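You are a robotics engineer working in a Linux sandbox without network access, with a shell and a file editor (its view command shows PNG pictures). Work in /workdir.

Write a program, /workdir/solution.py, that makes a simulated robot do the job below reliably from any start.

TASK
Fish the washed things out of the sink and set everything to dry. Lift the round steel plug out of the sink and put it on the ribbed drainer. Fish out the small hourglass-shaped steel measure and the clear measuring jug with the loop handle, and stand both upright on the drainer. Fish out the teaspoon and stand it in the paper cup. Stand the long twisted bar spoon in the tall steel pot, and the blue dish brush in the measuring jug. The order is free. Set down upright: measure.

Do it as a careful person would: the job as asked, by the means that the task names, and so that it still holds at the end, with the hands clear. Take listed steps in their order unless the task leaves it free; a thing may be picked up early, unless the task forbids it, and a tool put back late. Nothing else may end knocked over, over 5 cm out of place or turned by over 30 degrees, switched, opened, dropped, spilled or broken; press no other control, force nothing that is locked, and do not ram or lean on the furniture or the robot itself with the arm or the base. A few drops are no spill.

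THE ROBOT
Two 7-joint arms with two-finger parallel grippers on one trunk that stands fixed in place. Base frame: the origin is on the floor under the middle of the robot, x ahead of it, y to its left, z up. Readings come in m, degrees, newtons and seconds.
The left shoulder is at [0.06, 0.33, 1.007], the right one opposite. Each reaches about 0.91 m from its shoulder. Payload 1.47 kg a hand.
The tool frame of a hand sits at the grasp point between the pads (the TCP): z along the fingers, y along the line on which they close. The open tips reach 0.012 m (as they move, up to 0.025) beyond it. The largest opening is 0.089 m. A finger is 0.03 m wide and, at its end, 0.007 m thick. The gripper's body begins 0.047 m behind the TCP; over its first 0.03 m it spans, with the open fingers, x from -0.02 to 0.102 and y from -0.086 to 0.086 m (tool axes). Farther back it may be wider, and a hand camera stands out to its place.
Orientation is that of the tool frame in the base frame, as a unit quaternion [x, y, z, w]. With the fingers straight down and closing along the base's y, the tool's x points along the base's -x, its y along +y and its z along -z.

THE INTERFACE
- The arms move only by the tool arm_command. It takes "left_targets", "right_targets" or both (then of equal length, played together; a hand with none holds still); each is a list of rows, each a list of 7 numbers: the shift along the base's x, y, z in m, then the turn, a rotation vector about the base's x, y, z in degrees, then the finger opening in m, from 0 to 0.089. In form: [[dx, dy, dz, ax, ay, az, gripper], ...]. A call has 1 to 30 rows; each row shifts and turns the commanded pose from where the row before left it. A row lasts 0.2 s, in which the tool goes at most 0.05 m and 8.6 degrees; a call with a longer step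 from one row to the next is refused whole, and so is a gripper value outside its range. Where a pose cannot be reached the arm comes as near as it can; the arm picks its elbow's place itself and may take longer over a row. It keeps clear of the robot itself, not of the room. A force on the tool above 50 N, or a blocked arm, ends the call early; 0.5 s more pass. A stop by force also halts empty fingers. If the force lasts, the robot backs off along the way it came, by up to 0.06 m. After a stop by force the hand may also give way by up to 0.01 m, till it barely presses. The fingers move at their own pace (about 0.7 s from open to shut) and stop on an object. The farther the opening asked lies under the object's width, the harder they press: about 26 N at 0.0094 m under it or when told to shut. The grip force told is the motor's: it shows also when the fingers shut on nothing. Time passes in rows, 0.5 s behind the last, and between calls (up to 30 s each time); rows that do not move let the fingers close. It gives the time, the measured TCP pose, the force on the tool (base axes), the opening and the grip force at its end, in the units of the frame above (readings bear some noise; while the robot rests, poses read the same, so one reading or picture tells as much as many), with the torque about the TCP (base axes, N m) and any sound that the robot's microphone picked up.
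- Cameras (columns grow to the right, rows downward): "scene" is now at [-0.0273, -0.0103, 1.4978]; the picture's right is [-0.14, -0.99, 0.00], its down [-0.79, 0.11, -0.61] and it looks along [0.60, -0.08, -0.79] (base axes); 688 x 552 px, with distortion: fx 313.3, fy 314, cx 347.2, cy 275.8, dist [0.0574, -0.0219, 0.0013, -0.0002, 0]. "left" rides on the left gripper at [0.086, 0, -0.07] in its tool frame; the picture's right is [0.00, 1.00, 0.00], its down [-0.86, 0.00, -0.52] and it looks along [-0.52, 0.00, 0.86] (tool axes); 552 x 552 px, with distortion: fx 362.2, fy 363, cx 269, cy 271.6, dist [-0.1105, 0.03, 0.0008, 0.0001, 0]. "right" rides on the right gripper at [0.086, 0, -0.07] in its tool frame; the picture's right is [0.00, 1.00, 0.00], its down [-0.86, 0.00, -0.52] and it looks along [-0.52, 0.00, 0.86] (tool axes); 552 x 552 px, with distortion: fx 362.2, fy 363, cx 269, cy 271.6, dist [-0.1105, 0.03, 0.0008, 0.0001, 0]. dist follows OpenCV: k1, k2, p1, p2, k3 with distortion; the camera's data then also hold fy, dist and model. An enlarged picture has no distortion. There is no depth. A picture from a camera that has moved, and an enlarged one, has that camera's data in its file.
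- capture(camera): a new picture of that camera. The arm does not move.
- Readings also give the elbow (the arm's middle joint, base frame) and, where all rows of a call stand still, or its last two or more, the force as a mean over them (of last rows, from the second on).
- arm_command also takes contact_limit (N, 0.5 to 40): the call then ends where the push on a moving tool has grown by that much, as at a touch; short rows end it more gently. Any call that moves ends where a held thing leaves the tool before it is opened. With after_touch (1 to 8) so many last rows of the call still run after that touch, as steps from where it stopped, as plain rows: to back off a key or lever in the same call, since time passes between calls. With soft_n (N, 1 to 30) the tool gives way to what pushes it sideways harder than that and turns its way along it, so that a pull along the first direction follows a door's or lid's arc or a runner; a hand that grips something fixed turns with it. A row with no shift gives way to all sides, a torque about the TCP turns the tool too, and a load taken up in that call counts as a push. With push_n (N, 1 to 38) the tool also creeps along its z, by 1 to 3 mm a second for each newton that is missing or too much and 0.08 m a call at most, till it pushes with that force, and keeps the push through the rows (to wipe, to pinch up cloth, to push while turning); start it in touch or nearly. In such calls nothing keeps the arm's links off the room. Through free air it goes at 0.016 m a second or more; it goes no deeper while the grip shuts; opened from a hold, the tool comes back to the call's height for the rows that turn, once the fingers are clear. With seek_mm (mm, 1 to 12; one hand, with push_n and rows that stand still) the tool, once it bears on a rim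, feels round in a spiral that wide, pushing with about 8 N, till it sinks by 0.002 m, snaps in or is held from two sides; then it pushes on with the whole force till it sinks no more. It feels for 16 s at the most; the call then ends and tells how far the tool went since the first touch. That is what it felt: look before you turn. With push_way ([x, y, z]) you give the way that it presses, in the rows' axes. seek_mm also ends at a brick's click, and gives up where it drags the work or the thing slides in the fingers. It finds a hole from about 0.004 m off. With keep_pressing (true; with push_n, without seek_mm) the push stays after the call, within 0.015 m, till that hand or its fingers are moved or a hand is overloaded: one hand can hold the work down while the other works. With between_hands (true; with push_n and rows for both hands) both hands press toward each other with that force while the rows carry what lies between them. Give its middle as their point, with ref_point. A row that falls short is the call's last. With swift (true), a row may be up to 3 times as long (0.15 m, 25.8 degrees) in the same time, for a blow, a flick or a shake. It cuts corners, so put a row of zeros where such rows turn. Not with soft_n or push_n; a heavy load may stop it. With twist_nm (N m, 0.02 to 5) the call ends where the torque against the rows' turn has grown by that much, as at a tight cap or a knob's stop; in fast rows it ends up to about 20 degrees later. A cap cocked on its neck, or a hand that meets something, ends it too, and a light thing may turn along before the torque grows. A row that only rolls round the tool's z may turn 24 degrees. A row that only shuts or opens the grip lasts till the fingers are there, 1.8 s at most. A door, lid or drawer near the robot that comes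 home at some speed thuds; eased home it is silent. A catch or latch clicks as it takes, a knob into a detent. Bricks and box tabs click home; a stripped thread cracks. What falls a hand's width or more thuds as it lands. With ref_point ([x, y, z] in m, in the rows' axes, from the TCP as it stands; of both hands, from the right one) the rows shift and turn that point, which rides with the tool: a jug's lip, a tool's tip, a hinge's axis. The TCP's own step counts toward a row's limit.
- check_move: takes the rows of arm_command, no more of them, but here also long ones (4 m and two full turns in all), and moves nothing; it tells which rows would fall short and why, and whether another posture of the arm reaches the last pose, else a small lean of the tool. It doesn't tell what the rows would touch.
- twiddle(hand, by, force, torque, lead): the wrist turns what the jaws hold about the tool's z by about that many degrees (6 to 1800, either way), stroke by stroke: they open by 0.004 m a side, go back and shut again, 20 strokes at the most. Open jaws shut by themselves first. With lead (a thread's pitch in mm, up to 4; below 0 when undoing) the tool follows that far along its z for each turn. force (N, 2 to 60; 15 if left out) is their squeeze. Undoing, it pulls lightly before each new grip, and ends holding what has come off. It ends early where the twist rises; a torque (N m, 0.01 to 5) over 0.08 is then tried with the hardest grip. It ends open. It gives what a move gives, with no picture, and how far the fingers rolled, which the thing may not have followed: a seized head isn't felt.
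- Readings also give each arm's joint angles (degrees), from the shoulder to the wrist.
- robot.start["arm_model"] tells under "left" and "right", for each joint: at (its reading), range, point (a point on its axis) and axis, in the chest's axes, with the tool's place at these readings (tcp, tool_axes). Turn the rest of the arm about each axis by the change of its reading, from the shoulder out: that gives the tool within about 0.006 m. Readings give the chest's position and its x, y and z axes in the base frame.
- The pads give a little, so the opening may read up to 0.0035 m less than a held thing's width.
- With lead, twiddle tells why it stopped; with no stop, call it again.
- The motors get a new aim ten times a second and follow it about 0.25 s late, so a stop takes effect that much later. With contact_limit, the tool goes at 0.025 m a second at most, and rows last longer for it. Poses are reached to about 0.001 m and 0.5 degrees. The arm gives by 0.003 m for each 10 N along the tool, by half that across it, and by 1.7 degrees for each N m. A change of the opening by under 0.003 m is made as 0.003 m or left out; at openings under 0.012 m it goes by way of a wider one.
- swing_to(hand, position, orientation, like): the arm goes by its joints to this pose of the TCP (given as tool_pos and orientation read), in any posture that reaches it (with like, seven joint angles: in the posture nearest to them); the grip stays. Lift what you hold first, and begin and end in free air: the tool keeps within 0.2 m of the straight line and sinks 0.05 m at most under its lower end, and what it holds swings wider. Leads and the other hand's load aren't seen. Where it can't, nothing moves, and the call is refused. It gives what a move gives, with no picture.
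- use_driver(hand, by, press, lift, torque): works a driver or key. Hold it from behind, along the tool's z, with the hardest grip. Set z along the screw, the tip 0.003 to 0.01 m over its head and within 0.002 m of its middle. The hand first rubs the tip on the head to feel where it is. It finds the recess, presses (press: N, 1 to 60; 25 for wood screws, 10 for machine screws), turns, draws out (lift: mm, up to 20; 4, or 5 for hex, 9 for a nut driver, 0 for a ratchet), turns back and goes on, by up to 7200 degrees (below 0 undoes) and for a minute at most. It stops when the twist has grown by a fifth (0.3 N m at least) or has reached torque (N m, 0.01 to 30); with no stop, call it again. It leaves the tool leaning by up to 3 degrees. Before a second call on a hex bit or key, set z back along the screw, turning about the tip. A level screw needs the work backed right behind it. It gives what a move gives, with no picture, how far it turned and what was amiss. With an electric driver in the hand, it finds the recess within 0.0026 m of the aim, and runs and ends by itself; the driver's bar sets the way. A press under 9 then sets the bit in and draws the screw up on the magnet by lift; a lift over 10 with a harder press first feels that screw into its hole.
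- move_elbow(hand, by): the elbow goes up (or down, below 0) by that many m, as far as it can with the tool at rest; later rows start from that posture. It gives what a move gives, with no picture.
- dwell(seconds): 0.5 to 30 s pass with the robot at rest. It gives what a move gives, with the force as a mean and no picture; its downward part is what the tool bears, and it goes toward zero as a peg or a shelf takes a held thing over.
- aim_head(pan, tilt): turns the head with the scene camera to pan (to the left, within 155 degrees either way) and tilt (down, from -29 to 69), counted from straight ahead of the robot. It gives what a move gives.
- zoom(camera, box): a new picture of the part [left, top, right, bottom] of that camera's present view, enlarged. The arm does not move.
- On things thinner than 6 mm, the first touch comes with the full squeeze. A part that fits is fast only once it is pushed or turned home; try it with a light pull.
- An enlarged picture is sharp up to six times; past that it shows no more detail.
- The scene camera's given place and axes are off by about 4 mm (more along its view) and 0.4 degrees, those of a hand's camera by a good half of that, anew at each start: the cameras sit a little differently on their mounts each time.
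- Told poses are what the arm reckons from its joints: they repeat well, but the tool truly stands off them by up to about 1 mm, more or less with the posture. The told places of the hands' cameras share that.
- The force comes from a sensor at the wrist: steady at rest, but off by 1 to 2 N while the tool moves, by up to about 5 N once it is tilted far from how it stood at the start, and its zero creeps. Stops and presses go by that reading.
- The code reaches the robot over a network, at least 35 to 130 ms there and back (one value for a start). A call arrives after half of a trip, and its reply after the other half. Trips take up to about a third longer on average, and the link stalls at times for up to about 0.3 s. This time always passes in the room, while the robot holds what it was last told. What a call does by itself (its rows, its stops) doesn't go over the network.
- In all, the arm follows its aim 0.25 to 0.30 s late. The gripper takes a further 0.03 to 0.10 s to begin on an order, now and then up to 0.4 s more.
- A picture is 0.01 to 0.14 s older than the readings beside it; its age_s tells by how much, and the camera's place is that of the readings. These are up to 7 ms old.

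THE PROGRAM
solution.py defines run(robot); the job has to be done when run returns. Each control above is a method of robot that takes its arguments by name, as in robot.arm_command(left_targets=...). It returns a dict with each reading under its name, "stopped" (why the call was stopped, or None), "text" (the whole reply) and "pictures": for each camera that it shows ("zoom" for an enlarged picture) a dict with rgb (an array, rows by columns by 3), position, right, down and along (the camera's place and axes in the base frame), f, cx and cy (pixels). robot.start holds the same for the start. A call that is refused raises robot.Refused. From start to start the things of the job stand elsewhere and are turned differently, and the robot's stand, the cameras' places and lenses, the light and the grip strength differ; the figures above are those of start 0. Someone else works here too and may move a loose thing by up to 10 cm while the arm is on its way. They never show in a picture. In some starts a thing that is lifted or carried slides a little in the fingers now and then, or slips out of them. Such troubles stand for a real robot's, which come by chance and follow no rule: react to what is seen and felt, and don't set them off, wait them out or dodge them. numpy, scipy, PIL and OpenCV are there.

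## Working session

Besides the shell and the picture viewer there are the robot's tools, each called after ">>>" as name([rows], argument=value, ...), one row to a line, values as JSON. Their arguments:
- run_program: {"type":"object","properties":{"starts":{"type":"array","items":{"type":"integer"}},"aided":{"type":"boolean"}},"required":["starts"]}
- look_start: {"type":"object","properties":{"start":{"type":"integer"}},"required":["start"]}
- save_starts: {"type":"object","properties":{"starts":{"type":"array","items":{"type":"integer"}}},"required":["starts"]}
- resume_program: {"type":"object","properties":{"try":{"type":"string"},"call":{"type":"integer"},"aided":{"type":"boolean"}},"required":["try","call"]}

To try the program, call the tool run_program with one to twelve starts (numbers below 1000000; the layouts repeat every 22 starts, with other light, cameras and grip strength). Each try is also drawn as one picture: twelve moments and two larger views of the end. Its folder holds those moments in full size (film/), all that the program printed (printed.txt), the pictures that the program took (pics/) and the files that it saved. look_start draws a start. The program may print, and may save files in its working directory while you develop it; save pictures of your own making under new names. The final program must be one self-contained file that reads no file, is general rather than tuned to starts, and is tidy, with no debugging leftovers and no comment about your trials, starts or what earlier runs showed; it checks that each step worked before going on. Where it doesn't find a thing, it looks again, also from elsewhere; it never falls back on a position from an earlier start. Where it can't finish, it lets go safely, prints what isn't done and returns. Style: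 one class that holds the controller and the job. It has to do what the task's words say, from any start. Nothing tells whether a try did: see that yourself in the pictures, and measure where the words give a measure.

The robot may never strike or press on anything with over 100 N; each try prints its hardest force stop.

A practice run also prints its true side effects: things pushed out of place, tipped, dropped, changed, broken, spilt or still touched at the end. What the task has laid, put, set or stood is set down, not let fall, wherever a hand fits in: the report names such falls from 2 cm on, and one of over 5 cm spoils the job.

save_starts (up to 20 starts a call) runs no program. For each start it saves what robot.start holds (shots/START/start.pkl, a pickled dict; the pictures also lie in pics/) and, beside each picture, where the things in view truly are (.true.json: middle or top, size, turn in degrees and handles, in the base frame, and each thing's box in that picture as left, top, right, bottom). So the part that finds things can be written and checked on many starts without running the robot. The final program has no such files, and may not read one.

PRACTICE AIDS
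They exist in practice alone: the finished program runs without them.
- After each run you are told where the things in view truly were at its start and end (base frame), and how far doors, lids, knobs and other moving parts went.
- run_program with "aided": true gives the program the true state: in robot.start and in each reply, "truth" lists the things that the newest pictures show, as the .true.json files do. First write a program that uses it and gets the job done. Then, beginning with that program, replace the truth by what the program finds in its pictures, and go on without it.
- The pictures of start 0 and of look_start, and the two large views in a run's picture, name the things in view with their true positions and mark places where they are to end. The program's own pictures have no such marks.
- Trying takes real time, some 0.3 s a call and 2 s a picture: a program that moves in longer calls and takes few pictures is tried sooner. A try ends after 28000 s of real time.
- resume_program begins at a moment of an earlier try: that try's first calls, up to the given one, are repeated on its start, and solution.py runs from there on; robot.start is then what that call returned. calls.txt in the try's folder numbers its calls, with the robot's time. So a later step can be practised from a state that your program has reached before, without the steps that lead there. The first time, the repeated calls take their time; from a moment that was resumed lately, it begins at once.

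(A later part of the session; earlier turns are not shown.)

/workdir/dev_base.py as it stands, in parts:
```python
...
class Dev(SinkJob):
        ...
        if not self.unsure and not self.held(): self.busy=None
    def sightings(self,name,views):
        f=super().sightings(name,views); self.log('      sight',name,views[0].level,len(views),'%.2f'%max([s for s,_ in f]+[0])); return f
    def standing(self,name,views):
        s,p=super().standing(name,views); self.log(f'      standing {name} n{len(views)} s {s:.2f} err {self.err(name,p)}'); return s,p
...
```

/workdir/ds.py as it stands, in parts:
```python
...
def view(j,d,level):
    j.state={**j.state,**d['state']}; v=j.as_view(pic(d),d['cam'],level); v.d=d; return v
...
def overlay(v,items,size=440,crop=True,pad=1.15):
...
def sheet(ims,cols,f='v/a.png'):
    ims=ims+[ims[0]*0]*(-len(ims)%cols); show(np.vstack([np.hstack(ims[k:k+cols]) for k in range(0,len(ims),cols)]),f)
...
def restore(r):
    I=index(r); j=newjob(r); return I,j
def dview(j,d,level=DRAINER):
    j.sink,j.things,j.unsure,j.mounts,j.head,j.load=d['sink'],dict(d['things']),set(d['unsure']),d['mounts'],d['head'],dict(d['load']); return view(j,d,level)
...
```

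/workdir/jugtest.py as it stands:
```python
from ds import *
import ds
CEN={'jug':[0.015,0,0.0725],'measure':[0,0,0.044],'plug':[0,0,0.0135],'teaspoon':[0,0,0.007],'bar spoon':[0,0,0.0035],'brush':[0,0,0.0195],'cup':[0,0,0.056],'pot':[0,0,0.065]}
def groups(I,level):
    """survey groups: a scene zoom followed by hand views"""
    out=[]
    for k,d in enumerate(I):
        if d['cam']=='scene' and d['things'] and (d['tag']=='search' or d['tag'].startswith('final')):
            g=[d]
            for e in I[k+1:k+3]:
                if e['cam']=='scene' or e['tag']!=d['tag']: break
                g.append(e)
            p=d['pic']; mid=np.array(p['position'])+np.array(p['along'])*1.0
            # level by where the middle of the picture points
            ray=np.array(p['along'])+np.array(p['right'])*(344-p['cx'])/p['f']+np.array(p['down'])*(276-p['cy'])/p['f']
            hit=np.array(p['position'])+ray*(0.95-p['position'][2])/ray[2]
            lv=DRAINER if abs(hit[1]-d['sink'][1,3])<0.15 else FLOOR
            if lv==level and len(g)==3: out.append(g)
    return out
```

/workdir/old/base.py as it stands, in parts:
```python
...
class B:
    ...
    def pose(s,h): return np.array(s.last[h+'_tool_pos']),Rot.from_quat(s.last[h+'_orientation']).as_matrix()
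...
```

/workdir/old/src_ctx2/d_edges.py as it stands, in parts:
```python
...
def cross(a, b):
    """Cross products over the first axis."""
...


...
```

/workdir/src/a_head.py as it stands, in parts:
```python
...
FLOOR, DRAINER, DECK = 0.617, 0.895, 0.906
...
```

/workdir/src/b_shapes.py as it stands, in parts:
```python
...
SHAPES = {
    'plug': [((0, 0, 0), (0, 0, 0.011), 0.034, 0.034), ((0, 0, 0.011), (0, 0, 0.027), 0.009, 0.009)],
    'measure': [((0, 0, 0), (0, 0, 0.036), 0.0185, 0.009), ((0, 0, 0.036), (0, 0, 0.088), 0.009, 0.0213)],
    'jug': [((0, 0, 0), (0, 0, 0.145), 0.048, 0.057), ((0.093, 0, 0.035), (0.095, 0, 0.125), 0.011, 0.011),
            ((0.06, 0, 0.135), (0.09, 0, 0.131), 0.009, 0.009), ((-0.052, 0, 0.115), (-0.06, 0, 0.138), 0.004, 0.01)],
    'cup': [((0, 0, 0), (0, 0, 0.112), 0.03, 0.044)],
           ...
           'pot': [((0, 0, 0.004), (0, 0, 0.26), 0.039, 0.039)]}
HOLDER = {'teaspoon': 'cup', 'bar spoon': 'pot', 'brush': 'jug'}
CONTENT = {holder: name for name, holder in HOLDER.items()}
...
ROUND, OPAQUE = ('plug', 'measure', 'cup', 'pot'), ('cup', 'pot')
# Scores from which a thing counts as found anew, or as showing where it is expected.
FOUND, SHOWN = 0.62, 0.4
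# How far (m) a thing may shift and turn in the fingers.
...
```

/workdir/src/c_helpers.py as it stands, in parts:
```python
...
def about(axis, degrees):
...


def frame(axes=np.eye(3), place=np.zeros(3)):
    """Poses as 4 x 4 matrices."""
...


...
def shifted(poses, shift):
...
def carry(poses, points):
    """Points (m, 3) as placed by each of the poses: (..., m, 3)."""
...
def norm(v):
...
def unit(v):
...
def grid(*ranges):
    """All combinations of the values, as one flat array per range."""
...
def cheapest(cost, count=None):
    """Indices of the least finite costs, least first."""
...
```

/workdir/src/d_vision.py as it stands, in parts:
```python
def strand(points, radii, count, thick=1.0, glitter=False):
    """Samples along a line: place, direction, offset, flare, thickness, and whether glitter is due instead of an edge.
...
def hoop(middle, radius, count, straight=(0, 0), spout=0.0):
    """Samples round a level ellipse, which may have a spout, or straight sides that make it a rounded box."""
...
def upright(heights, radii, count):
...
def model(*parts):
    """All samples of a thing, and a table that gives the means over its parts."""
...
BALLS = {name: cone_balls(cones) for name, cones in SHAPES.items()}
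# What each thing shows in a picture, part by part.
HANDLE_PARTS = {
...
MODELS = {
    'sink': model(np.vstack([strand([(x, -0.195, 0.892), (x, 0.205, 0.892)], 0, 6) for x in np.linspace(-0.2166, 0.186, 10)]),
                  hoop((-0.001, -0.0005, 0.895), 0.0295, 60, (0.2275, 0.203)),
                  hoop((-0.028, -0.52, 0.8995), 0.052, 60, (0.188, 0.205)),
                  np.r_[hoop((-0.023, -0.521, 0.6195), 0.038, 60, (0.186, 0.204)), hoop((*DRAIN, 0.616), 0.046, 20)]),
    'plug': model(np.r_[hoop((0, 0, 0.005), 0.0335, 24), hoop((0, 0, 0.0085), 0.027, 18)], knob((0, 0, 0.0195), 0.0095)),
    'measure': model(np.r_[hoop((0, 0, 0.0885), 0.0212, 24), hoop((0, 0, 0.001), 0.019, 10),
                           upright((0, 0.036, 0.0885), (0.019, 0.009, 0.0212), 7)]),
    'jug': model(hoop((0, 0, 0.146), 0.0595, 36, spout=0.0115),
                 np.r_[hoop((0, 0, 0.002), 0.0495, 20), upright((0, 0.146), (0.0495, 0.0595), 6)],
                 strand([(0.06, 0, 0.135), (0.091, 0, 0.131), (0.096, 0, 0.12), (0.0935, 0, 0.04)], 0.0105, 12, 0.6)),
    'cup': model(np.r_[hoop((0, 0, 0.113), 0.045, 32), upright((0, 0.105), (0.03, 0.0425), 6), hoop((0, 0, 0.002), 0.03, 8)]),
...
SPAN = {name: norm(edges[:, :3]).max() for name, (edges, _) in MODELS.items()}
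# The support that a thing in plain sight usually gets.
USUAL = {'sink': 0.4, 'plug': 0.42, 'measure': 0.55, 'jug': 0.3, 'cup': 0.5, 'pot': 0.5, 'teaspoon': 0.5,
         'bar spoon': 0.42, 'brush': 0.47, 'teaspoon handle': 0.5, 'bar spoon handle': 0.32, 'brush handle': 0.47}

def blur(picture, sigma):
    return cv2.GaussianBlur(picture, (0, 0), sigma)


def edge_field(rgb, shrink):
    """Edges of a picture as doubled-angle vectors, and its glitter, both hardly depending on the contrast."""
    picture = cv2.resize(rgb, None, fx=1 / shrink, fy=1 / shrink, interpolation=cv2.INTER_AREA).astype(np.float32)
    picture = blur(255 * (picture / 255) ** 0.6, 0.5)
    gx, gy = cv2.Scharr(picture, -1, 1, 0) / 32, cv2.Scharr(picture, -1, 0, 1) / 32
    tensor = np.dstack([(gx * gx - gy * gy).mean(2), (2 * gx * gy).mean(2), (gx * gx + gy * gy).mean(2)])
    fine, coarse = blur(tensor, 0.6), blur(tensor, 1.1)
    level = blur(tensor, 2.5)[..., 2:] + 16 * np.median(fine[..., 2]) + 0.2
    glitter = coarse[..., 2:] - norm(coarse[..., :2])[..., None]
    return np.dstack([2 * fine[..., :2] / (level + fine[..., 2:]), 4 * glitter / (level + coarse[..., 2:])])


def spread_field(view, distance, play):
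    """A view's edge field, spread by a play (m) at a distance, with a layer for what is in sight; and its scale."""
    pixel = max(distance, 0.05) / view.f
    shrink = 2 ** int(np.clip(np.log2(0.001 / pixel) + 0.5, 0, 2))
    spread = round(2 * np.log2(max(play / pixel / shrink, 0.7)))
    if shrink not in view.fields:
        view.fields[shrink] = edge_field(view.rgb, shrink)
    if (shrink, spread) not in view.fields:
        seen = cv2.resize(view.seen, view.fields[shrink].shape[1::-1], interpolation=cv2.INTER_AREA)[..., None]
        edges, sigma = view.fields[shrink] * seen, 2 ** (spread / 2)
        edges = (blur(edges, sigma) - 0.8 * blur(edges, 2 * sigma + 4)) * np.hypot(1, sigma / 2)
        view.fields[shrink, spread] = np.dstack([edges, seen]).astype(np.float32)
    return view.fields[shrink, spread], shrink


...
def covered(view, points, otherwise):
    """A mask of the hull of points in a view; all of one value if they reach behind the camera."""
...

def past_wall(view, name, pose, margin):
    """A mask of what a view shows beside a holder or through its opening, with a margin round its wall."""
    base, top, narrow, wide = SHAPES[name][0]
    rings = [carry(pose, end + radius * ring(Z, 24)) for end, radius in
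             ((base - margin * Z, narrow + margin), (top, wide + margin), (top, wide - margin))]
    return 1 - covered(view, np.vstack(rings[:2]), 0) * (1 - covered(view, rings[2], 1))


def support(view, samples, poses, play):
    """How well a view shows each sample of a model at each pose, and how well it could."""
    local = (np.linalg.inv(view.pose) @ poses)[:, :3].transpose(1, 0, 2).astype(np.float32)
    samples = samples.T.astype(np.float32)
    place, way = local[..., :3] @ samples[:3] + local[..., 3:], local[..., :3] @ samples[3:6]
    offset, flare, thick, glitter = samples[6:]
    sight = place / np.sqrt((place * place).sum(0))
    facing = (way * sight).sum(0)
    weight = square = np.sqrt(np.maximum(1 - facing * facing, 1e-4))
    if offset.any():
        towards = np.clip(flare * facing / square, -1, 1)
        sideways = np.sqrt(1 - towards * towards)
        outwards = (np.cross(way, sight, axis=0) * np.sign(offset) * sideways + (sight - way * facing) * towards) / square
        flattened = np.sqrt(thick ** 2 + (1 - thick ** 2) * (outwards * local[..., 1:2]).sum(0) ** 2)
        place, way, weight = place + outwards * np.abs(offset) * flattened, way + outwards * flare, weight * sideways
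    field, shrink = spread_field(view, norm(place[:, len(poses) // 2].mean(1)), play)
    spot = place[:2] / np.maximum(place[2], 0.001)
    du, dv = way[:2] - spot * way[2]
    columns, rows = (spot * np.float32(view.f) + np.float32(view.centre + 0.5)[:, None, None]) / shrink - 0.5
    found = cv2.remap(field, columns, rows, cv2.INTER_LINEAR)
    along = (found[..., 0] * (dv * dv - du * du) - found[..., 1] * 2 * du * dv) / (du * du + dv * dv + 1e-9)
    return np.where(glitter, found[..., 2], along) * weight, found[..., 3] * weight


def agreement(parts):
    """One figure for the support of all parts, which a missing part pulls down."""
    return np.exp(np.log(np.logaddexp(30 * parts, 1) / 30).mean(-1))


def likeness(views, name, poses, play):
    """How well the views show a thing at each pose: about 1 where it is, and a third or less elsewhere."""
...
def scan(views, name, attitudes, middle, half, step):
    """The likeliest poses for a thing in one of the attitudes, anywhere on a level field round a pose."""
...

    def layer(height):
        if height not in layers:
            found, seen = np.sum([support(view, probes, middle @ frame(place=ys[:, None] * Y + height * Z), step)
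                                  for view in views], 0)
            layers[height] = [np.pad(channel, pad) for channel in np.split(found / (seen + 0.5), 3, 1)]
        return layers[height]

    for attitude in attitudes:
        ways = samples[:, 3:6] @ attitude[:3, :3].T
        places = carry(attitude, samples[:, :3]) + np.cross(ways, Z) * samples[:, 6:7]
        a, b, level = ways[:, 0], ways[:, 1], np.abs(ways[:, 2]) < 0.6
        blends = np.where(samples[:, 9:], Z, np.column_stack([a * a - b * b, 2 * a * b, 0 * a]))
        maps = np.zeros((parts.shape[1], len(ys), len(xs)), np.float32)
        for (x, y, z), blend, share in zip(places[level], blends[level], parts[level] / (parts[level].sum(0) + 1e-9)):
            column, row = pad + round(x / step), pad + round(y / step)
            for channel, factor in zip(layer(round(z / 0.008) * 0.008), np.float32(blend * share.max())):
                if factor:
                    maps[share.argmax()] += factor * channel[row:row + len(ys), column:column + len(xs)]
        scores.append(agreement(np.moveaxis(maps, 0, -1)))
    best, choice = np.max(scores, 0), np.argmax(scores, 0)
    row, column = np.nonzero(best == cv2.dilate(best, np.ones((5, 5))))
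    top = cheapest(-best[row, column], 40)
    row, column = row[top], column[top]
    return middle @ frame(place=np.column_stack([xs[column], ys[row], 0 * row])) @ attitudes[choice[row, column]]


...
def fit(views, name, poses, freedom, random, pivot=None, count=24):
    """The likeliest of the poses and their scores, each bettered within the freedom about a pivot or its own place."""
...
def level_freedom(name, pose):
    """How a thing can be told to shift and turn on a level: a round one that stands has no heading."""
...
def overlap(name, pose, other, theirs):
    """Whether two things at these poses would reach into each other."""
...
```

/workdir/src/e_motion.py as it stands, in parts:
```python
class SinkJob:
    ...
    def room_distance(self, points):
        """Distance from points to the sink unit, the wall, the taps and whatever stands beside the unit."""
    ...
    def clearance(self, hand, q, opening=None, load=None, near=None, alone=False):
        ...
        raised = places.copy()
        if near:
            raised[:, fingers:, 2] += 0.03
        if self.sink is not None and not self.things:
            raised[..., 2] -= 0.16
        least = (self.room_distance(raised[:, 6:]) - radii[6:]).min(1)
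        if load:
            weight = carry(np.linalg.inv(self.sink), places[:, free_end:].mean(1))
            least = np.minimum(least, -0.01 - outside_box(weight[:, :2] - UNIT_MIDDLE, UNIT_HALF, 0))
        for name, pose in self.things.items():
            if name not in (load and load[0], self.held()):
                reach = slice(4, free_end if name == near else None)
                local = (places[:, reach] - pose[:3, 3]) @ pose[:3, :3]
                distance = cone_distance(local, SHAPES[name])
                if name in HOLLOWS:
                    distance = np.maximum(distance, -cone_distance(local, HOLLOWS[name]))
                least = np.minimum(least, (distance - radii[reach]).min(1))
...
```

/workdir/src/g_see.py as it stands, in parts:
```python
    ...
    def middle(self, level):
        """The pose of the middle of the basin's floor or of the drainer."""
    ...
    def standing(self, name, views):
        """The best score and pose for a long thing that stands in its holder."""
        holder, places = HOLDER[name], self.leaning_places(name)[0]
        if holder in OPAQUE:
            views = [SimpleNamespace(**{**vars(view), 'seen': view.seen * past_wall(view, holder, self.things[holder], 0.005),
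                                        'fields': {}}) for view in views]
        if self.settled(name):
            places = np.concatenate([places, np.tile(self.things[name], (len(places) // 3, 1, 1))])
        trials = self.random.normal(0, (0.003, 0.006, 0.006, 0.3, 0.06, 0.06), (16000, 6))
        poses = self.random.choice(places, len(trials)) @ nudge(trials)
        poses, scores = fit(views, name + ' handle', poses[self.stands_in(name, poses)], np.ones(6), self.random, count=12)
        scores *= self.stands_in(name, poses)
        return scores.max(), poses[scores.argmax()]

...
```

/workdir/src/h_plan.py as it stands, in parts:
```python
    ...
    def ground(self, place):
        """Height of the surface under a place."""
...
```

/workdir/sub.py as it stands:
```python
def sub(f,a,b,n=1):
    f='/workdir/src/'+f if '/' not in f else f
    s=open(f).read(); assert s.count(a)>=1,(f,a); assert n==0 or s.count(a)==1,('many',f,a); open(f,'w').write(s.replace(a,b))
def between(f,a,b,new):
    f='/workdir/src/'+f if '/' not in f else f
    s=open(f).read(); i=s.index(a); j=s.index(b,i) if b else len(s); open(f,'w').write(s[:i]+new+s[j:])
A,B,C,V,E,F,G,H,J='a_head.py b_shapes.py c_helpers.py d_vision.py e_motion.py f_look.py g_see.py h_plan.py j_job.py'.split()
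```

View /workdir/v/a.png

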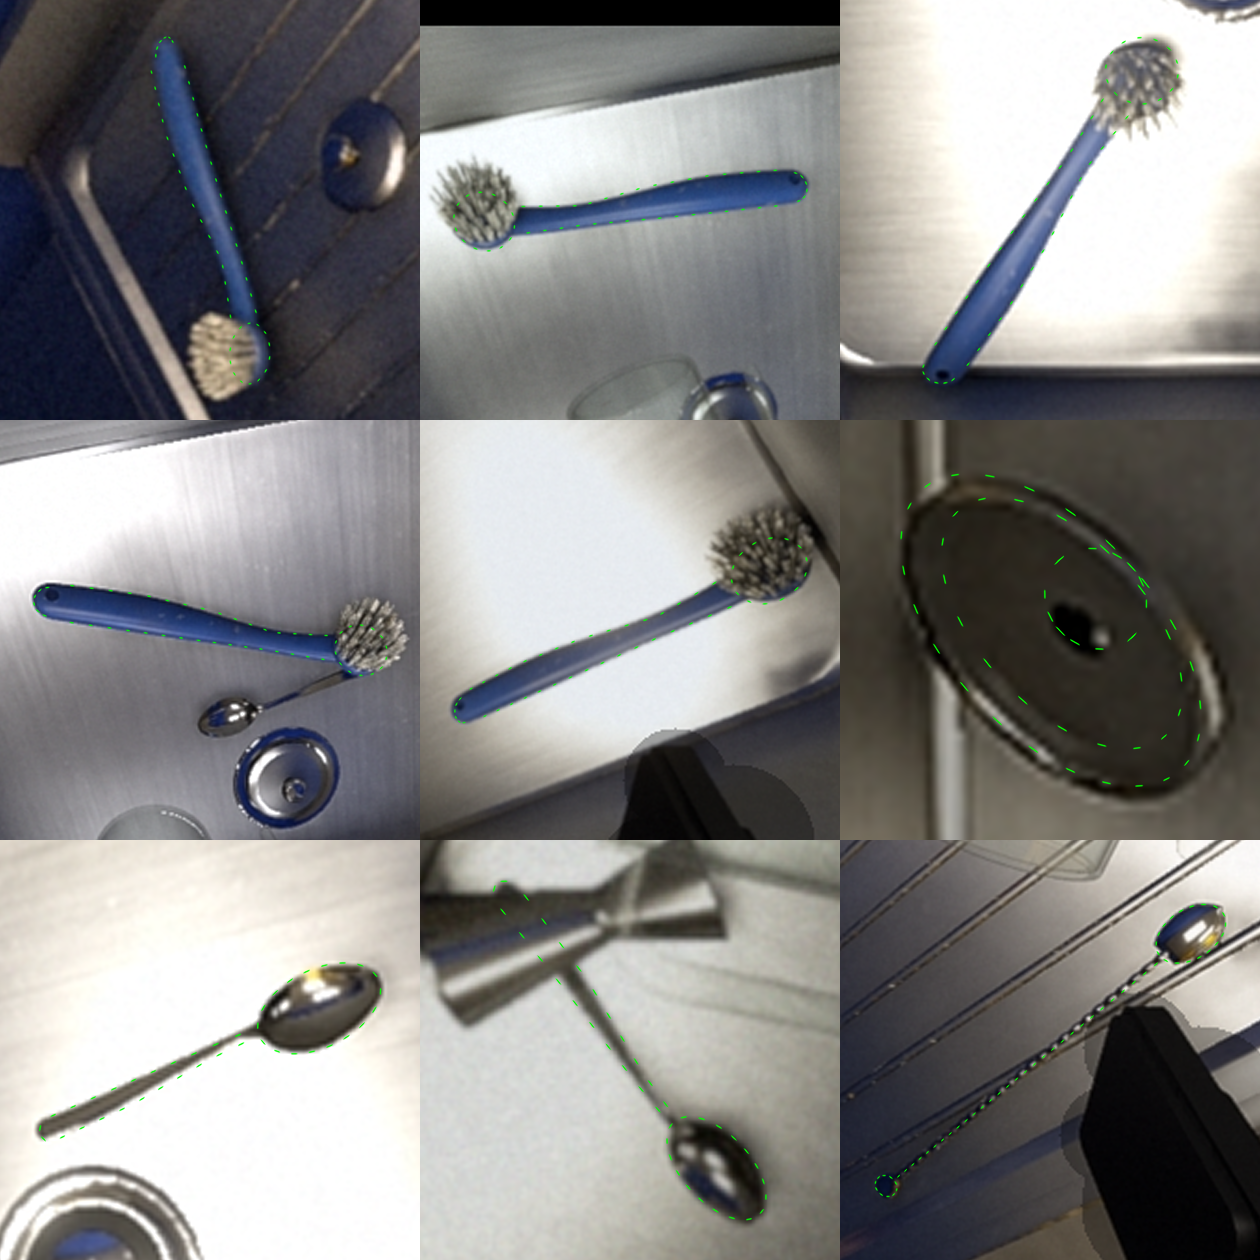

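```bash
cd /workdir; python - <<'E'
from sub import *
sub(B,"HOLDER = {","""# How a thing may lie after a fall: turns about z, x and y in degrees, and the height of its origin.
FALLEN = {'jug': ((-22, 86.4, 0, 0.05), (202, 86.4, 0, 0.05)), 'measure': ((0, 88.2, 0, 0.0185), (0, 180, 0, 0.088)),
          'plug': ((0, 139, 0, 0.027),), 'teaspoon': ((0, 180, -3, 0.014),),
          'brush': ((0, 140, -6, 0.029), (0, 180, -8, 0.032), (0, 220, -6, 0.029))}
HOLDER = {""")
sub(V,"# What each thing shows","""RESTS = {name: [frame(Rotation.from_euler('zxy', turns, degrees=True).as_matrix(), height * Z)
                for *turns, height in ((0, 0, 0, 0), *FALLEN.get(name, ()))] for name in SHAPES}
# What each thing shows""")
sub(V,"    'measure': model(","    'plug underside': model(hoop((0, 0, 0.002), 0.0335, 24), hoop((0, 0, 0), 0.004, 8)),\n    'measure': model(")
sub(V,"'plug': 0.42,","'plug': 0.42, 'plug underside': 0.5,")
sub(V,"def blur(","""def looks(name, pose):
    \"\"\"The model of what a thing at a pose shows from above.\"\"\"
    return 'plug underside' if name == 'plug' and pose[2, 2] < 0 else name


def blur(""")
between(V,"def edge_field","def spread_field",'''def edge_field(rgb, seen):
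    """Edges of a picture as doubled-angle vectors, and its glitter, both hardly depending on the contrast."""
    picture = cv2.resize(rgb, seen.shape[1::-1], interpolation=cv2.INTER_AREA).astype(np.float32)
    picture = blur(255 * (picture / 255) ** 0.6, 0.5)
    gx, gy = cv2.Scharr(picture, -1, 1, 0) / 32, cv2.Scharr(picture, -1, 0, 1) / 32
    tensor = np.dstack([(gx * gx - gy * gy).mean(2), (2 * gx * gy).mean(2), (gx * gx + gy * gy).mean(2)])
    grain, tensor = np.median(blur(tensor[..., 2], 0.6)), tensor * seen ** 2
    fine, coarse = blur(tensor, 0.6), blur(tensor, 1.1)
    level = blur(tensor, 2.5)[..., 2:] + KK[0] * grain + 0.2
    glitter = coarse[..., 2:] - norm(coarse[..., :2])[..., None]
    return np.dstack([2 * fine[..., :2] / (level + fine[..., 2:]), 4 * glitter / (level + coarse[..., 2:])]) * seen
KK=[16]

''')
between(V,"    if shrink not in view.fields:","        edges = (blur(edges","""    if shrink not in view.fields:
        seen = cv2.resize(view.seen, None, fx=1 / shrink, fy=1 / shrink, interpolation=cv2.INTER_AREA)[..., None]
        view.fields[shrink] = edge_field(view.rgb, seen), seen
    if (shrink, spread) not in view.fields:
        (edges, seen), sigma = view.fields[shrink], 2 ** (spread / 2)
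""")
sub(V,"def past_wall(",'''def masked(view, mask):
    return SimpleNamespace(**{**vars(view), 'seen': view.seen * mask, 'fields': {}})


def past_wall(''')
sub(V,"np.vstack([strand([(x, -0.195, 0.892), (x, 0.205, 0.892)], 0, 6) for x in np.linspace(-0.2166, 0.186, 10)])","np.vstack([strand([(x, -0.195, 0.892), (x, 0.205, 0.892)], 0, 6) for x in RIBS + 0.004])")
sub(A,"UNIT_MIDDLE,","RIBS = np.linspace(-0.2206, 0.182, 10)\nUNIT_MIDDLE,")
between(G,"    def sightings(","    def standing(",'''    def past_ribs(self, name, views):
        """The views with the drainer's ribs masked, unless the thing is so thin that it could lie on one."""
        if name in HOLDER or name in NOMASK or views[0].level == FLOOR:
            return views
        ribs = [carry(self.sink, np.transpose(grid((x - 0.007, x + 0.007), (-0.22, 0.22), (0.893,)))) for x in RIBS]
        return [masked(view, 1 - np.max([covered(view, rib, 0) for rib in ribs], 0)) for view in views]

    def sightings(self, name, views, rests):
        """Poses where views of one level may show a thing that rests in one of these ways, with their scores."""
        level, views, found = views[0].level, self.past_ribs(name, views), []
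        for rest in rests:
            freedom, shows = level_freedom(name, rest), looks(name, rest)
            headings = frame(about(Z, np.arange(0, 360, np.degrees(0.0045 / SPAN[name]) if freedom[5] else 360)))
            poses = scan(views, shows, headings @ rest, self.middle(level), (0.3, 0.3), 0.003)
            if name == 'jug':
                poses = np.concatenate([poses, (poses[:6, None] @ headings).reshape(-1, 4, 4)])
            poses, scores = fit(views, shows, poses, freedom, self.random)
            sunk = (self.room_distance(carry(poses, BALLS[name][:, :3]) + 0.012 * Z) < -0.003).any(1)
            afloat = np.array([self.ground(pose[:3, 3]) != level for pose in poses])
            found += zip(scores[~sunk & ~afloat], poses[~sunk & ~afloat])
        if level == DRAINER and self.tries[name] and HOLDER.get(name) in set(self.things) - self.unsure:
            found.append(self.standing(name, views))
        return found

''')
sub(G,"""            views = [SimpleNamespace(**{**vars(view), 'seen': view.seen * past_wall(view, holder, self.things[holder], 0.005),
                                        'fields': {}}) for view in views]""","""            views = [masked(view, past_wall(view, holder, self.things[holder], 0.005)) for view in views]""")
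sub(B,"FOUND, SHOWN","NOMASK=set()\nFOUND, SHOWN")
E
cat > fallen.py <<'E'
exec(open('jugtest.py').read())
def cases(rs,rounds=1):
    for r in rs:
        I,j=restore('/workdir/runs/'+r)
        for lv in (FLOOR,DRAINER):
            Gs=groups(I,lv)[-3:]
            yield r,j,lv,[d for G in Gs[:rounds] for d in G],Gs[0][-1]['T']
def test(j,lv,D,T,names):
    V=[]
    for d in D:
        d=dict(d); d['things']={n:T[n] for n in OPAQUE}; d['unsure']=set(); V.append(dview(j,d,lv))
    j.tries.clear(); out={}
    cen={n:np.array(T['raw '+n]['centre']) for n in SHAPES if 'raw '+n in T}
    for n in names:
        t0=time.time(); f=j.sightings(n,V,RESTS[n]); t=T['raw '+n]
        e=[(s,norm(carry(P,np.array([CEN[n]]))[0]-t['centre']),abs(np.degrees(np.arccos(np.clip(P[2,2],-1,1)))-t['tilt']),P) for s,P in f]
        here=j.ground(np.array(t['centre']))==lv
        good=[x for x in e if x[1]<0.012 and (x[2]<25 or n=='bar spoon')]; bad=[x for x in e if x[1]>0.03]; near=[x for x in e if x[1]<=0.03 and not(x[1]<0.012 and (x[2]<25 or n=='bar spoon'))]
        m=lambda L:max(L,key=lambda x:x[0]) if L else (0,0,0,None)
        out[n]=(here,t['tilt'],m(good),m(near),m(bad),time.time()-t0)
    return out
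def fmt(n,o):
    here,tilt,g,nr,b,t=o
    return (f"{n[:4]}{tilt:<3.0f} {g[0]:.2f}({g[1]*1000:2.0f}) {nr[0]:.2f} {b[0]:.2f}" if here else f"{n[:4]} -              {b[0]:.2f}").ljust(26)
RS=['018_start%d'%s for s in range(44,53)]
if __name__=='__main__':
    g=ds.__dict__; g['KK'][0]=float(sys.argv[1]); rounds=int(sys.argv[2]); tt=0
    for r,j,lv,D,T in cases(RS,rounds):
        o=test(j,lv,D,T,['jug','measure','plug','brush','teaspoon']); tt+=sum(x[-1] for x in o.values())
        print(r[-2:],'FD'[lv>0.8],'|'.join(fmt(n,x) for n,x in o.items()),flush=True)
    print(tt/18)
E
(timeout 560 python fallen.py 16 1 > /tmp/f16.txt 2>&1 & timeout 560 python fallen.py 7 1 > /tmp/f7.txt 2>&1; wait); cat /tmp/f16.txt /tmp/f7.txt
```

```text
44 F jug86  0.96( 2) 0.81 0.27 |meas -              0.41  |plug -              0.76  |brus -              0.38  |teas -              0.41  
44 D jug -              0.55   |meas88  0.57( 2) 0.27 0.58|plug0   0.82( 2) 0.68 0.65|brus168 0.67( 4) 0.49 0.52|teas3   0.62( 3) 0.48 0.51
45 F jug86  0.82( 2) 0.67 0.33 |meas88  0.33( 4) 0.00 0.37|plug0   0.68( 1) 0.34 0.60|brus142 0.74( 2) 0.61 0.43|teas0   0.99( 1) 0.88 0.46
45 D jug -              0.55   |meas -              0.45  |plug -              0.81  |brus -              0.59  |teas -              0.53  
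46 F jug0   1.19( 2) 0.72 0.74 |meas88  0.67( 2) 0.00 0.45|plug0   0.94( 1) 0.38 0.71|brus0   1.19( 1) 0.71 0.47|teas13  0.98( 1) 0.94 0.59
46 D jug -              0.65   |meas -              0.75  |plug -              0.93  |brus -              0.58  |teas -              0.83  
47 F jug -              0.54   |meas -              0.45  |plug0   1.14( 1) 0.47 0.66|brus168 0.71( 3) 0.61 0.47|teas13  0.80( 2) 0.82 0.46
47 D jug86  0.84( 1) 0.55 0.54 |meas180 0.00( 0) 0.00 0.59|plug -              0.74  |brus -              0.59  |teas -              0.66  
48 F jug -              0.54   |meas88  0.52( 2) 0.00 0.35|plug -              0.69  |brus -              0.40  |teas -              0.37  
48 D jug86  0.00( 0) 0.00 0.61 |meas -              0.73  |plug0   1.29( 1) 0.62 0.74|brus4   0.96( 2) 0.44 0.63|teas18  0.90( 2) 0.80 0.49
49 F jug86  0.00( 0) 0.00 0.52 |meas88  0.58( 1) 0.00 0.33|plug0   0.76( 2) 0.00 0.59|brus -              0.35  |teas18  0.67( 1) 0.55 0.47
49 D jug -              0.51   |meas -              0.56  |plug -              0.56  |brus4   1.14( 1) 0.47 0.58|teas -              0.57  
50 F jug0   1.14( 2) 0.78 0.84 |meas -              0.56  |plug0   0.57( 2) 0.44 0.92|brus138 0.86( 5) 0.93 0.53|teas5   1.19( 2) 0.97 0.58
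Traceback (most recent call last):
  File "/workdir/fallen.py", line 28, in <module>
    for r,j,lv,D,T in cases(RS,rounds):
                      ~~~~~^^^^^^^^^^^
  File "/workdir/fallen.py", line 7, in cases
    yield r,j,lv,[d for G in Gs[:rounds] for d in G],Gs[0][-1]['T']
                                                     ~~^^^
IndexError: list index out of range
44 F jug86  1.16( 2) 0.94 0.40 |meas -              0.43  |plug -              0.76  |brus -              0.41  |teas -              0.44  
44 D jug -              0.67   |meas88  0.59( 2) 0.28 0.68|plug0   0.88( 2) 0.72 0.66|brus168 0.74( 4) 0.57 0.59|teas3   0.65( 3) 0.51 0.55
45 F jug86  0.96( 2) 0.81 0.35 |meas88  0.35( 4) 0.00 0.40|plug0   0.71( 1) 0.36 0.63|brus142 0.74( 2) 0.63 0.45|teas0   1.02( 0) 0.90 0.48
45 D jug -              0.59   |meas -              0.43  |plug -              0.87  |brus -              0.63  |teas -              0.54  
46 F jug0   1.34( 2) 0.79 0.52 |meas88  0.67( 2) 0.00 0.45|plug0   0.98( 1) 0.40 0.72|brus0   1.23( 1) 0.73 0.48|teas13  0.99( 1) 0.95 0.59
46 D jug -              0.63   |meas -              0.75  |plug -              0.78  |brus -              0.61  |teas -              0.87  
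47 F jug -              0.54   |meas -              0.46  |plug0   1.15( 1) 0.26 0.68|brus168 0.72( 3) 0.63 0.48|teas13  0.81( 2) 0.82 0.47
47 D jug86  0.82( 0) 0.63 0.50 |meas180 0.00( 0) 0.00 0.65|plug -              0.75  |brus -              0.61  |teas -              0.69  
48 F jug -              0.53   |meas88  0.54( 2) 0.00 0.37|plug -              0.69  |brus -              0.42  |teas -              0.41  
48 D jug86  0.00( 0) 0.00 0.64 |meas -              0.77  |plug0   1.35( 1) 0.70 0.76|brus4   1.02( 2) 0.48 0.66|teas18  0.92( 1) 0.82 0.53
49 F jug86  0.48( 6) 0.46 0.55 |meas88  0.61( 1) 0.25 0.33|plug0   0.82( 2) 0.00 0.64|brus -              0.37  |teas18  0.70( 1) 0.58 0.44
49 D jug -              0.53   |meas -              0.63  |plug -              0.62  |brus4   1.20( 1) 0.52 0.61|teas -              0.59  
50 F jug0   1.35( 2) 0.85 0.75 |meas -              0.58  |plug0   0.59( 2) 0.47 0.93|brus138 0.89( 5) 0.96 0.54|teas5   1.23( 2) 1.00 0.63
Traceback (most recent call last):
  File "/workdir/fallen.py", line 28, in <module>
    for r,j,lv,D,T in cases(RS,rounds):
                      ~~~~~^^^^^^^^^^^
  File "/workdir/fallen.py", line 7, in cases
    yield r,j,lv,[d for G in Gs[:rounds] for d in G],Gs[0][-1]['T']
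                                                     ~~^^^
IndexError: list index out of range
```

```bash
cd /workdir; cat > mfit.py <<'E'
exec(open('fallen.py').read().split("if __name__")[0])
ims=[];C=[]
for r in ('018_start44','018_start45','018_start46','018_start48','018_start49','018_start52','017_start25'):
    n='measure'
    I,j=restore('/workdir/runs/'+r); t=I[-1]['T']['raw '+n]; lv=FLOOR if t['centre'][2]<0.8 else DRAINER
    Gs=groups(I,lv)[-3:]
    V=[dview(j,d,lv) for G in Gs for d in G]
    R=about(Z,np.arange(0,360,3.))@about(X,np.array(88.2))
    P=frame(R,np.array(t['centre'])-R@CEN[n])
    P,s=fit(V,n,P,level_freedom(n,P[0]),j.random); P=P[s.argmax()]
    print(r,len(V),'%.2f'%s.max(),(carry(P,np.array([CEN[n]]))[0]-t['centre']).round(4))
    C.append((V,P))
    for v in (V[0],V[1],V[5],V[-1]):
        ims.append(overlay(v,[(MODELS[n][0],P)],220,pad=1.3))
if __name__=='__main__':
    sheet(ims,7)
    f,s=np.sum([support(v,MODELS[n][0],P[None],0.0012) for V,P in C for v in V],0); f=(f/s)[0].round(2); print(f[:24],f[24:34],f[34:],sep='\n'); print(MODELS[n][0][:24,1].round(3))
E
python mfit.py
```

```text
018_start44 9 0.58 [0.001 0.001 0.   ]
018_start45 9 0.35 [0.    0.002 0.   ]
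018_start46 9 0.69 [-0.001  0.001  0.   ]
018_start48 9 0.55 [ 0.002 -0.001  0.   ]
018_start49 9 0.66 [0.001 0.001 0.   ]
018_start52 9 0.48 [0.    0.001 0.   ]
017_start25 9 0.66 [ 0.002 -0.001  0.   ]
[ 0.37  0.42  0.61  0.4   0.48  0.53  0.49  0.53  0.45  0.54  0.35  0.32  0.26  0.12  0.01  0.06 -0.03 -0.02 -0.06 -0.04  0.08  0.13  0.28  0.42]
[0.16 0.34 0.37 0.34 0.07 0.37 0.25 0.1  0.18 0.22]
[0.47 0.42 0.28 0.36 0.35 0.34 0.5  0.55 0.41 0.45 0.44 0.44 0.46 0.52]
[ 0.003  0.008  0.013  0.017  0.02   0.021  0.021  0.019  0.017  0.013  0.008  0.002 -0.003 -0.008 -0.013 -0.017 -0.02  -0.021 -0.021 -0.019 -0.017 -0.013 -0.008 -0.002]
```

View /workdir/v/a.png

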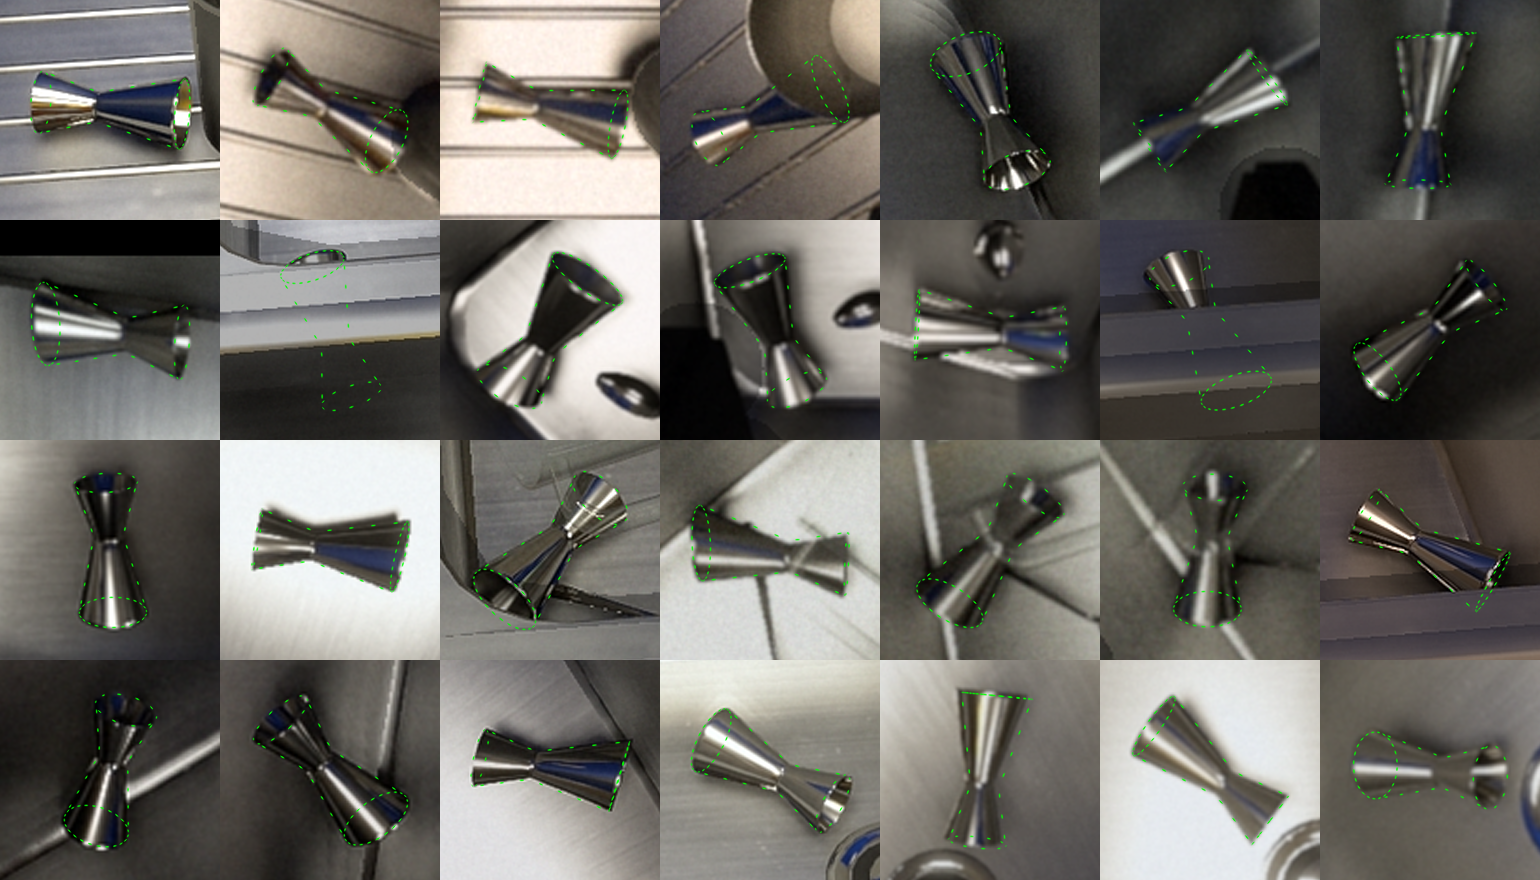

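```bash
cd /workdir; python - <<'E'
from sub import *
sub(V,"    'jug': model(","""    'lying measure': model(hoop((0, 0, 0.0885), 0.0212, 20)[:10], hoop((0, 0, 0.0005), 0.0185, 20)[:10],
                           upright((0, 0.036), (0.0185, 0.009), 4), upright((0.036, 0.0885), (0.009, 0.0212), 6)),
    'jug': model(""")
sub(V,"'measure': 0.55,","'measure': 0.55, 'lying measure': 0.42,")
sub(V,"""    return 'plug underside' if name == 'plug' and pose[2, 2] < 0 else name""","""    if name == 'measure' and pose[2, 1] > 0.8:
        return 'lying measure'
    return 'plug underside' if name == 'plug' and pose[2, 2] < 0 else name""")
sub(V,"KK=[16]","KK=[7]")
s=open('jugtest.py').read().replace("len(g)==3","len(g)>=2"); open('jugtest.py','w').write(s)
s=open('fallen.py').read().replace("bad=[x for x in e if x[1]>0.03]","bad=[x for x in e if x[1]>0.03 and not any(overlap(n,x[3],m,TP[m]) for m in TP if m!=n)]").replace("    for n in names:\n","    TP=true_poses(j,V,T)\n    for n in names:\n").replace("def test(","""def true_poses(j,V,T):
    out={}
    for n in SHAPES:
        t=T.get('raw '+n)
        if not t: continue
        if t['tilt']<25 or n=='bar spoon': out[n]=T[n].copy(); out[n][2,3]=j.ground(np.array(t['centre'])); continue
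        if j.ground(np.array(t['centre']))!=V[0].level: continue
        R=np.concatenate([about(Z,np.arange(0,360,3.))@r[:3,:3] for r in RESTS[n][1:]]); R=R[np.abs(np.degrees(np.arccos(np.clip(R[:,2,2],-1,1)))-t['tilt'])<16]
        if not len(R): continue
        P=frame(R,np.array(t['centre'])-R@CEN[n]); out[n]=P[likeness(V,looks(n,P[0]),P,0.003).argmax()]
    return out
def test(""").replace("RS=['018_start%d'%s for s in range(44,53)]","RS=['018_start%d'%s for s in range(44,53)]+['017_start25']").replace("cases(RS,rounds)","cases(RS[int(sys.argv[3])::int(sys.argv[4])],rounds)")
open('fallen.py','w').write(s)
E
python - <<'E'
exec(open('fallen.py').read().split("if __name__")[0])
ims=[]
for r,lv in (('018_start48',DRAINER),('018_start49',FLOOR)):
    n='jug'
    I,j=restore('/workdir/runs/'+r); t=I[-1]['T']['raw '+n]
    V=j.past_ribs(n,[dview(j,d,lv) for G in groups(I,lv)[-3:] for d in G])
    a,b=grid(np.arange(0,360,3.),np.arange(0,360,5.)); R=about(Z,a)@about(X,np.array(86.4))@about(Z,b)
    P=frame(R,np.array(t['centre'])-R@CEN[n])
    P,s=fit(V,n,P,np.ones(6),j.random); P=P[s.argmax()]
    print(r,t,'%.2f'%s.max(),Rotation.from_matrix(P[:3,:3]).as_euler('zxz',degrees=True),P[:3,3],[ '%.2f'%likeness(V[k:k+3],n,P,0.0012) for k in (0,3,6)], (j.room_distance(carry(P, BALLS[n][:, :3]) + 0.012 * Z)).min())
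    ims+=[overlay(v,[(MODELS[n][0],P)],400,pad=1.3) for v in V[:3]]
sheet(ims,3)
E
```

```text
018_start48 {'name': 'measuring jug', 'centre': [0.744, 0.355, 0.943], 'size': [0.173, 0.12, 0.145], 'yaw': -75.0, 'tilt': 86, 'foot_top_z': [0.846, 1.041], 'handles': [[0.769, 0.287, 0.908]]} 1.28 [-152.39    85.695  103.032] [0.669 0.35  0.946] ['1.22', '1.10', '1.19'] 0.018731091474822215
018_start49 {'name': 'measuring jug', 'centre': [0.671, -0.109, 0.668], 'size': [0.173, 0.12, 0.145], 'yaw': -165.0, 'tilt': 86, 'foot_top_z': [0.588, 0.748], 'handles': [[0.592, -0.122, 0.653]]} 0.72 [ -10.12    86.075 -164.381] [ 0.705 -0.174  0.665] ['0.68', '0.63', '0.74'] 0.014906536933642623
```

View /workdir/v/a.png

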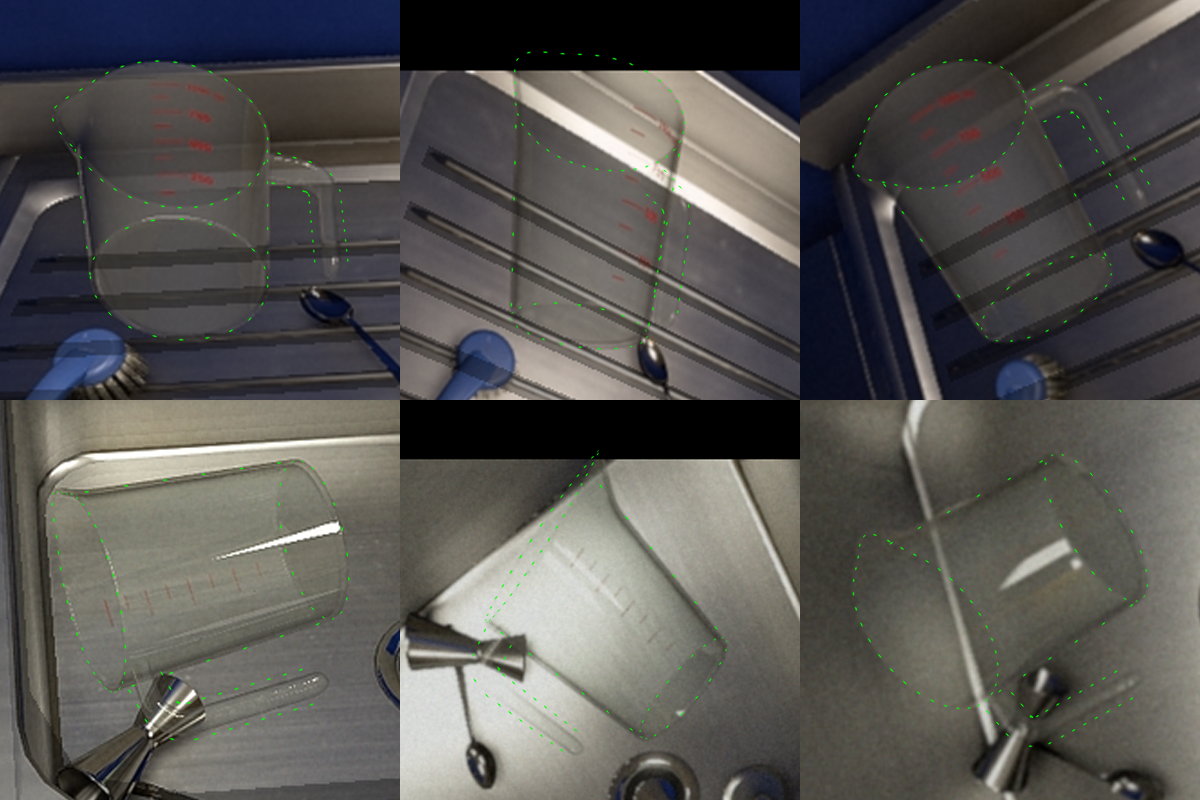

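```bash
cd /workdir; python - <<'E'
from sub import *
sub(V,"0.0105, 12, 0.6)),","0.0105, 12, 0.42)),")
between(V,"def support(","def agreement",'''def outline(samples, poses):
    """Place and direction of each sample of a model at poses in a camera's frame, and how squarely it faces it."""
    local, samples = poses[:, :3].transpose(1, 0, 2).astype(np.float32), samples.T.astype(np.float32)
    place, way = local[..., :3] @ samples[:3] + local[..., 3:], local[..., :3] @ samples[3:6]
    offset, flare, thick = samples[6:9]
    sight = place / np.sqrt((place * place).sum(0))
    facing = (way * sight).sum(0)
    square = np.sqrt(np.maximum(1 - facing * facing, 1e-4))
    if not offset.any():
        return place, way, square
    towards = np.clip(flare * facing / square, -1, 1)
    sideways = np.sqrt(1 - towards * towards)
    outwards = (np.cross(way, sight, axis=0) * np.sign(offset) * sideways + (sight - way * facing) * towards) / square
    flattened = np.sqrt(thick ** 2 + (1 - thick ** 2) * (outwards * local[..., 1:2]).sum(0) ** 2)
    return place + outwards * np.abs(offset) * flattened, way + outwards * flare, square * sideways


def support(view, samples, poses, play):
    """How well a view shows each sample of a model at each pose, and how well it could."""
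    place, way, weight = outline(samples, np.linalg.inv(view.pose) @ poses)
    field, shrink = spread_field(view, norm(place[:, len(poses) // 2].mean(1)), play)
    spot = place[:2] / np.maximum(place[2], 0.001)
    du, dv = way[:2] - spot * way[2]
    columns, rows = (spot * np.float32(view.f) + np.float32(view.centre + 0.5)[:, None, None]) / shrink - 0.5
    found = cv2.remap(field, columns, rows, cv2.INTER_LINEAR)
    along = (found[..., 0] * (dv * dv - du * du) - found[..., 1] * 2 * du * dv) / (du * du + dv * dv + 1e-9)
    return np.where(samples[:, 9], found[..., 2], along) * weight, found[..., 3] * weight


''')
between(V,"    for attitude in attitudes:","        blends = ","""    outlines, directions, _ = outline(samples, shifted(attitudes, -10 * Z))
    for places, ways in zip(outlines.transpose(1, 2, 0) + 10 * Z, unit(directions.transpose(1, 2, 0))):
        a, b, level = ways[:, 0], ways[:, 1], np.abs(ways[:, 2]) < 0.6
""")
sub(V,"top = cheapest(-best[row, column], 40)","top = cheapest(-best[row, column], 150)")
sub(G,"""            if name == 'jug':
                poses = np.concatenate([poses, (poses[:6, None] @ headings).reshape(-1, 4, 4)])
            poses, scores = fit(views, shows, poses, freedom, self.random)
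""","""            poses, scores = fit(views, shows, poses, freedom, self.random)
            if name == 'jug':
                poses = (poses[cheapest(-scores, 3), None] @ headings).reshape(-1, 4, 4)
                poses, scores = fit(views, shows, poses, freedom, self.random)
""")
E
(timeout 570 python fallen.py 7 1 0 2 > /tmp/a.txt 2>&1 & timeout 570 python fallen.py 7 1 1 2 > /tmp/b.txt 2>&1; wait); sort /tmp/a.txt /tmp/b.txt
```

```text
                                                     ~~^^^
                      ~~~~~^^^^^^^^^^^^^^^^^^^^^^^^^^^^^^^^^^^^^^^^^^^^^^^
    for r,j,lv,D,T in cases(RS[int(sys.argv[3])::int(sys.argv[4])],rounds):
    yield r,j,lv,[d for G in Gs[:rounds] for d in G],Gs[0][-1]['T']
  File "/workdir/fallen.py", line 40, in <module>
  File "/workdir/fallen.py", line 7, in cases
25 D jug0   0.96( 1) 0.60 0.51 |meas -              0.52  |plug -              0.72  |brus62  0.00( 0) 0.00 0.64|teas69  0.00( 0) 0.00 0.55
25 F jug -              0.53   |meas88  0.93( 2) 0.24 0.37|plug139 0.00( 0) 0.44 0.68|brus -              0.38  |teas -              0.42  
44 D jug -              0.00   |meas88  1.06( 2) 0.00 0.45|plug0   0.88( 2) 0.72 0.67|brus168 0.74( 4) 0.58 0.59|teas3   0.64( 3) 0.51 0.51
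44 F jug86  1.20( 2) 0.00 0.40 |meas -              0.44  |plug -              0.77  |brus -              0.32  |teas -              0.46  
45 D jug -              0.57   |meas -              0.52  |plug -              0.87  |brus -              0.62  |teas -              0.55  
45 F jug86  0.99( 1) 0.81 0.00 |meas88  0.62( 1) 0.29 0.25|plug0   0.71( 1) 0.36 0.62|brus142 0.74( 2) 0.62 0.41|teas0   1.02( 1) 0.90 0.39
46 D jug -              0.72   |meas -              0.51  |plug -              0.96  |brus -              0.74  |teas -              0.59  
46 F jug0   1.35( 2) 0.78 0.00 |meas88  0.79( 2) 0.00 0.48|plug0   0.98( 1) 0.39 0.72|brus0   1.23( 1) 0.73 0.48|teas13  0.99( 1) 0.95 0.58
47 D jug86  1.07( 1) 0.68 0.00 |meas180 0.00( 0) 0.00 0.47|plug -              0.75  |brus -              0.62  |teas -              0.50  
47 F jug -              0.44   |meas -              0.46  |plug0   1.16( 1) 0.26 0.66|brus168 0.72( 3) 0.63 0.48|teas13  0.81( 2) 0.82 0.42
48 D jug86  1.22( 1) 0.79 0.68 |meas -              0.41  |plug0   1.35( 1) 0.65 0.76|brus4   1.01( 2) 0.48 0.66|teas18  0.92( 2) 0.83 0.56
48 F jug -              0.54   |meas88  0.76( 2) 0.00 0.37|plug -              0.70  |brus -              0.42  |teas -              0.42  
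49 D jug -              0.67   |meas -              0.41  |plug -              0.73  |brus4   1.21( 1) 0.51 0.62|teas -              0.55  
49 F jug86  0.73( 1) 0.00 0.55 |meas88  1.04( 1) 0.30 0.28|plug0   0.82( 2) 0.00 0.64|brus -              0.37  |teas18  0.70( 1) 0.58 0.44
5.133635414971246
50 F jug0   1.35( 2) 0.86 0.63 |meas -              0.60  |plug0   0.59( 3) 0.47 0.93|brus138 0.88( 5) 0.96 0.55|teas5   1.23( 2) 1.00 0.63
51 D jug0   1.25( 1) 0.97 0.64 |meas -              0.63  |plug -              0.75  |brus2   0.98( 3) 0.66 0.59|teas -              0.53  
51 F jug -              0.58   |meas0   1.06( 1) 0.58 0.40|plug0   1.14( 1) 0.00 0.56|brus -              0.46  |teas18  0.98( 1) 0.89 0.49
IndexError: list index out of range
Traceback (most recent call last):
```

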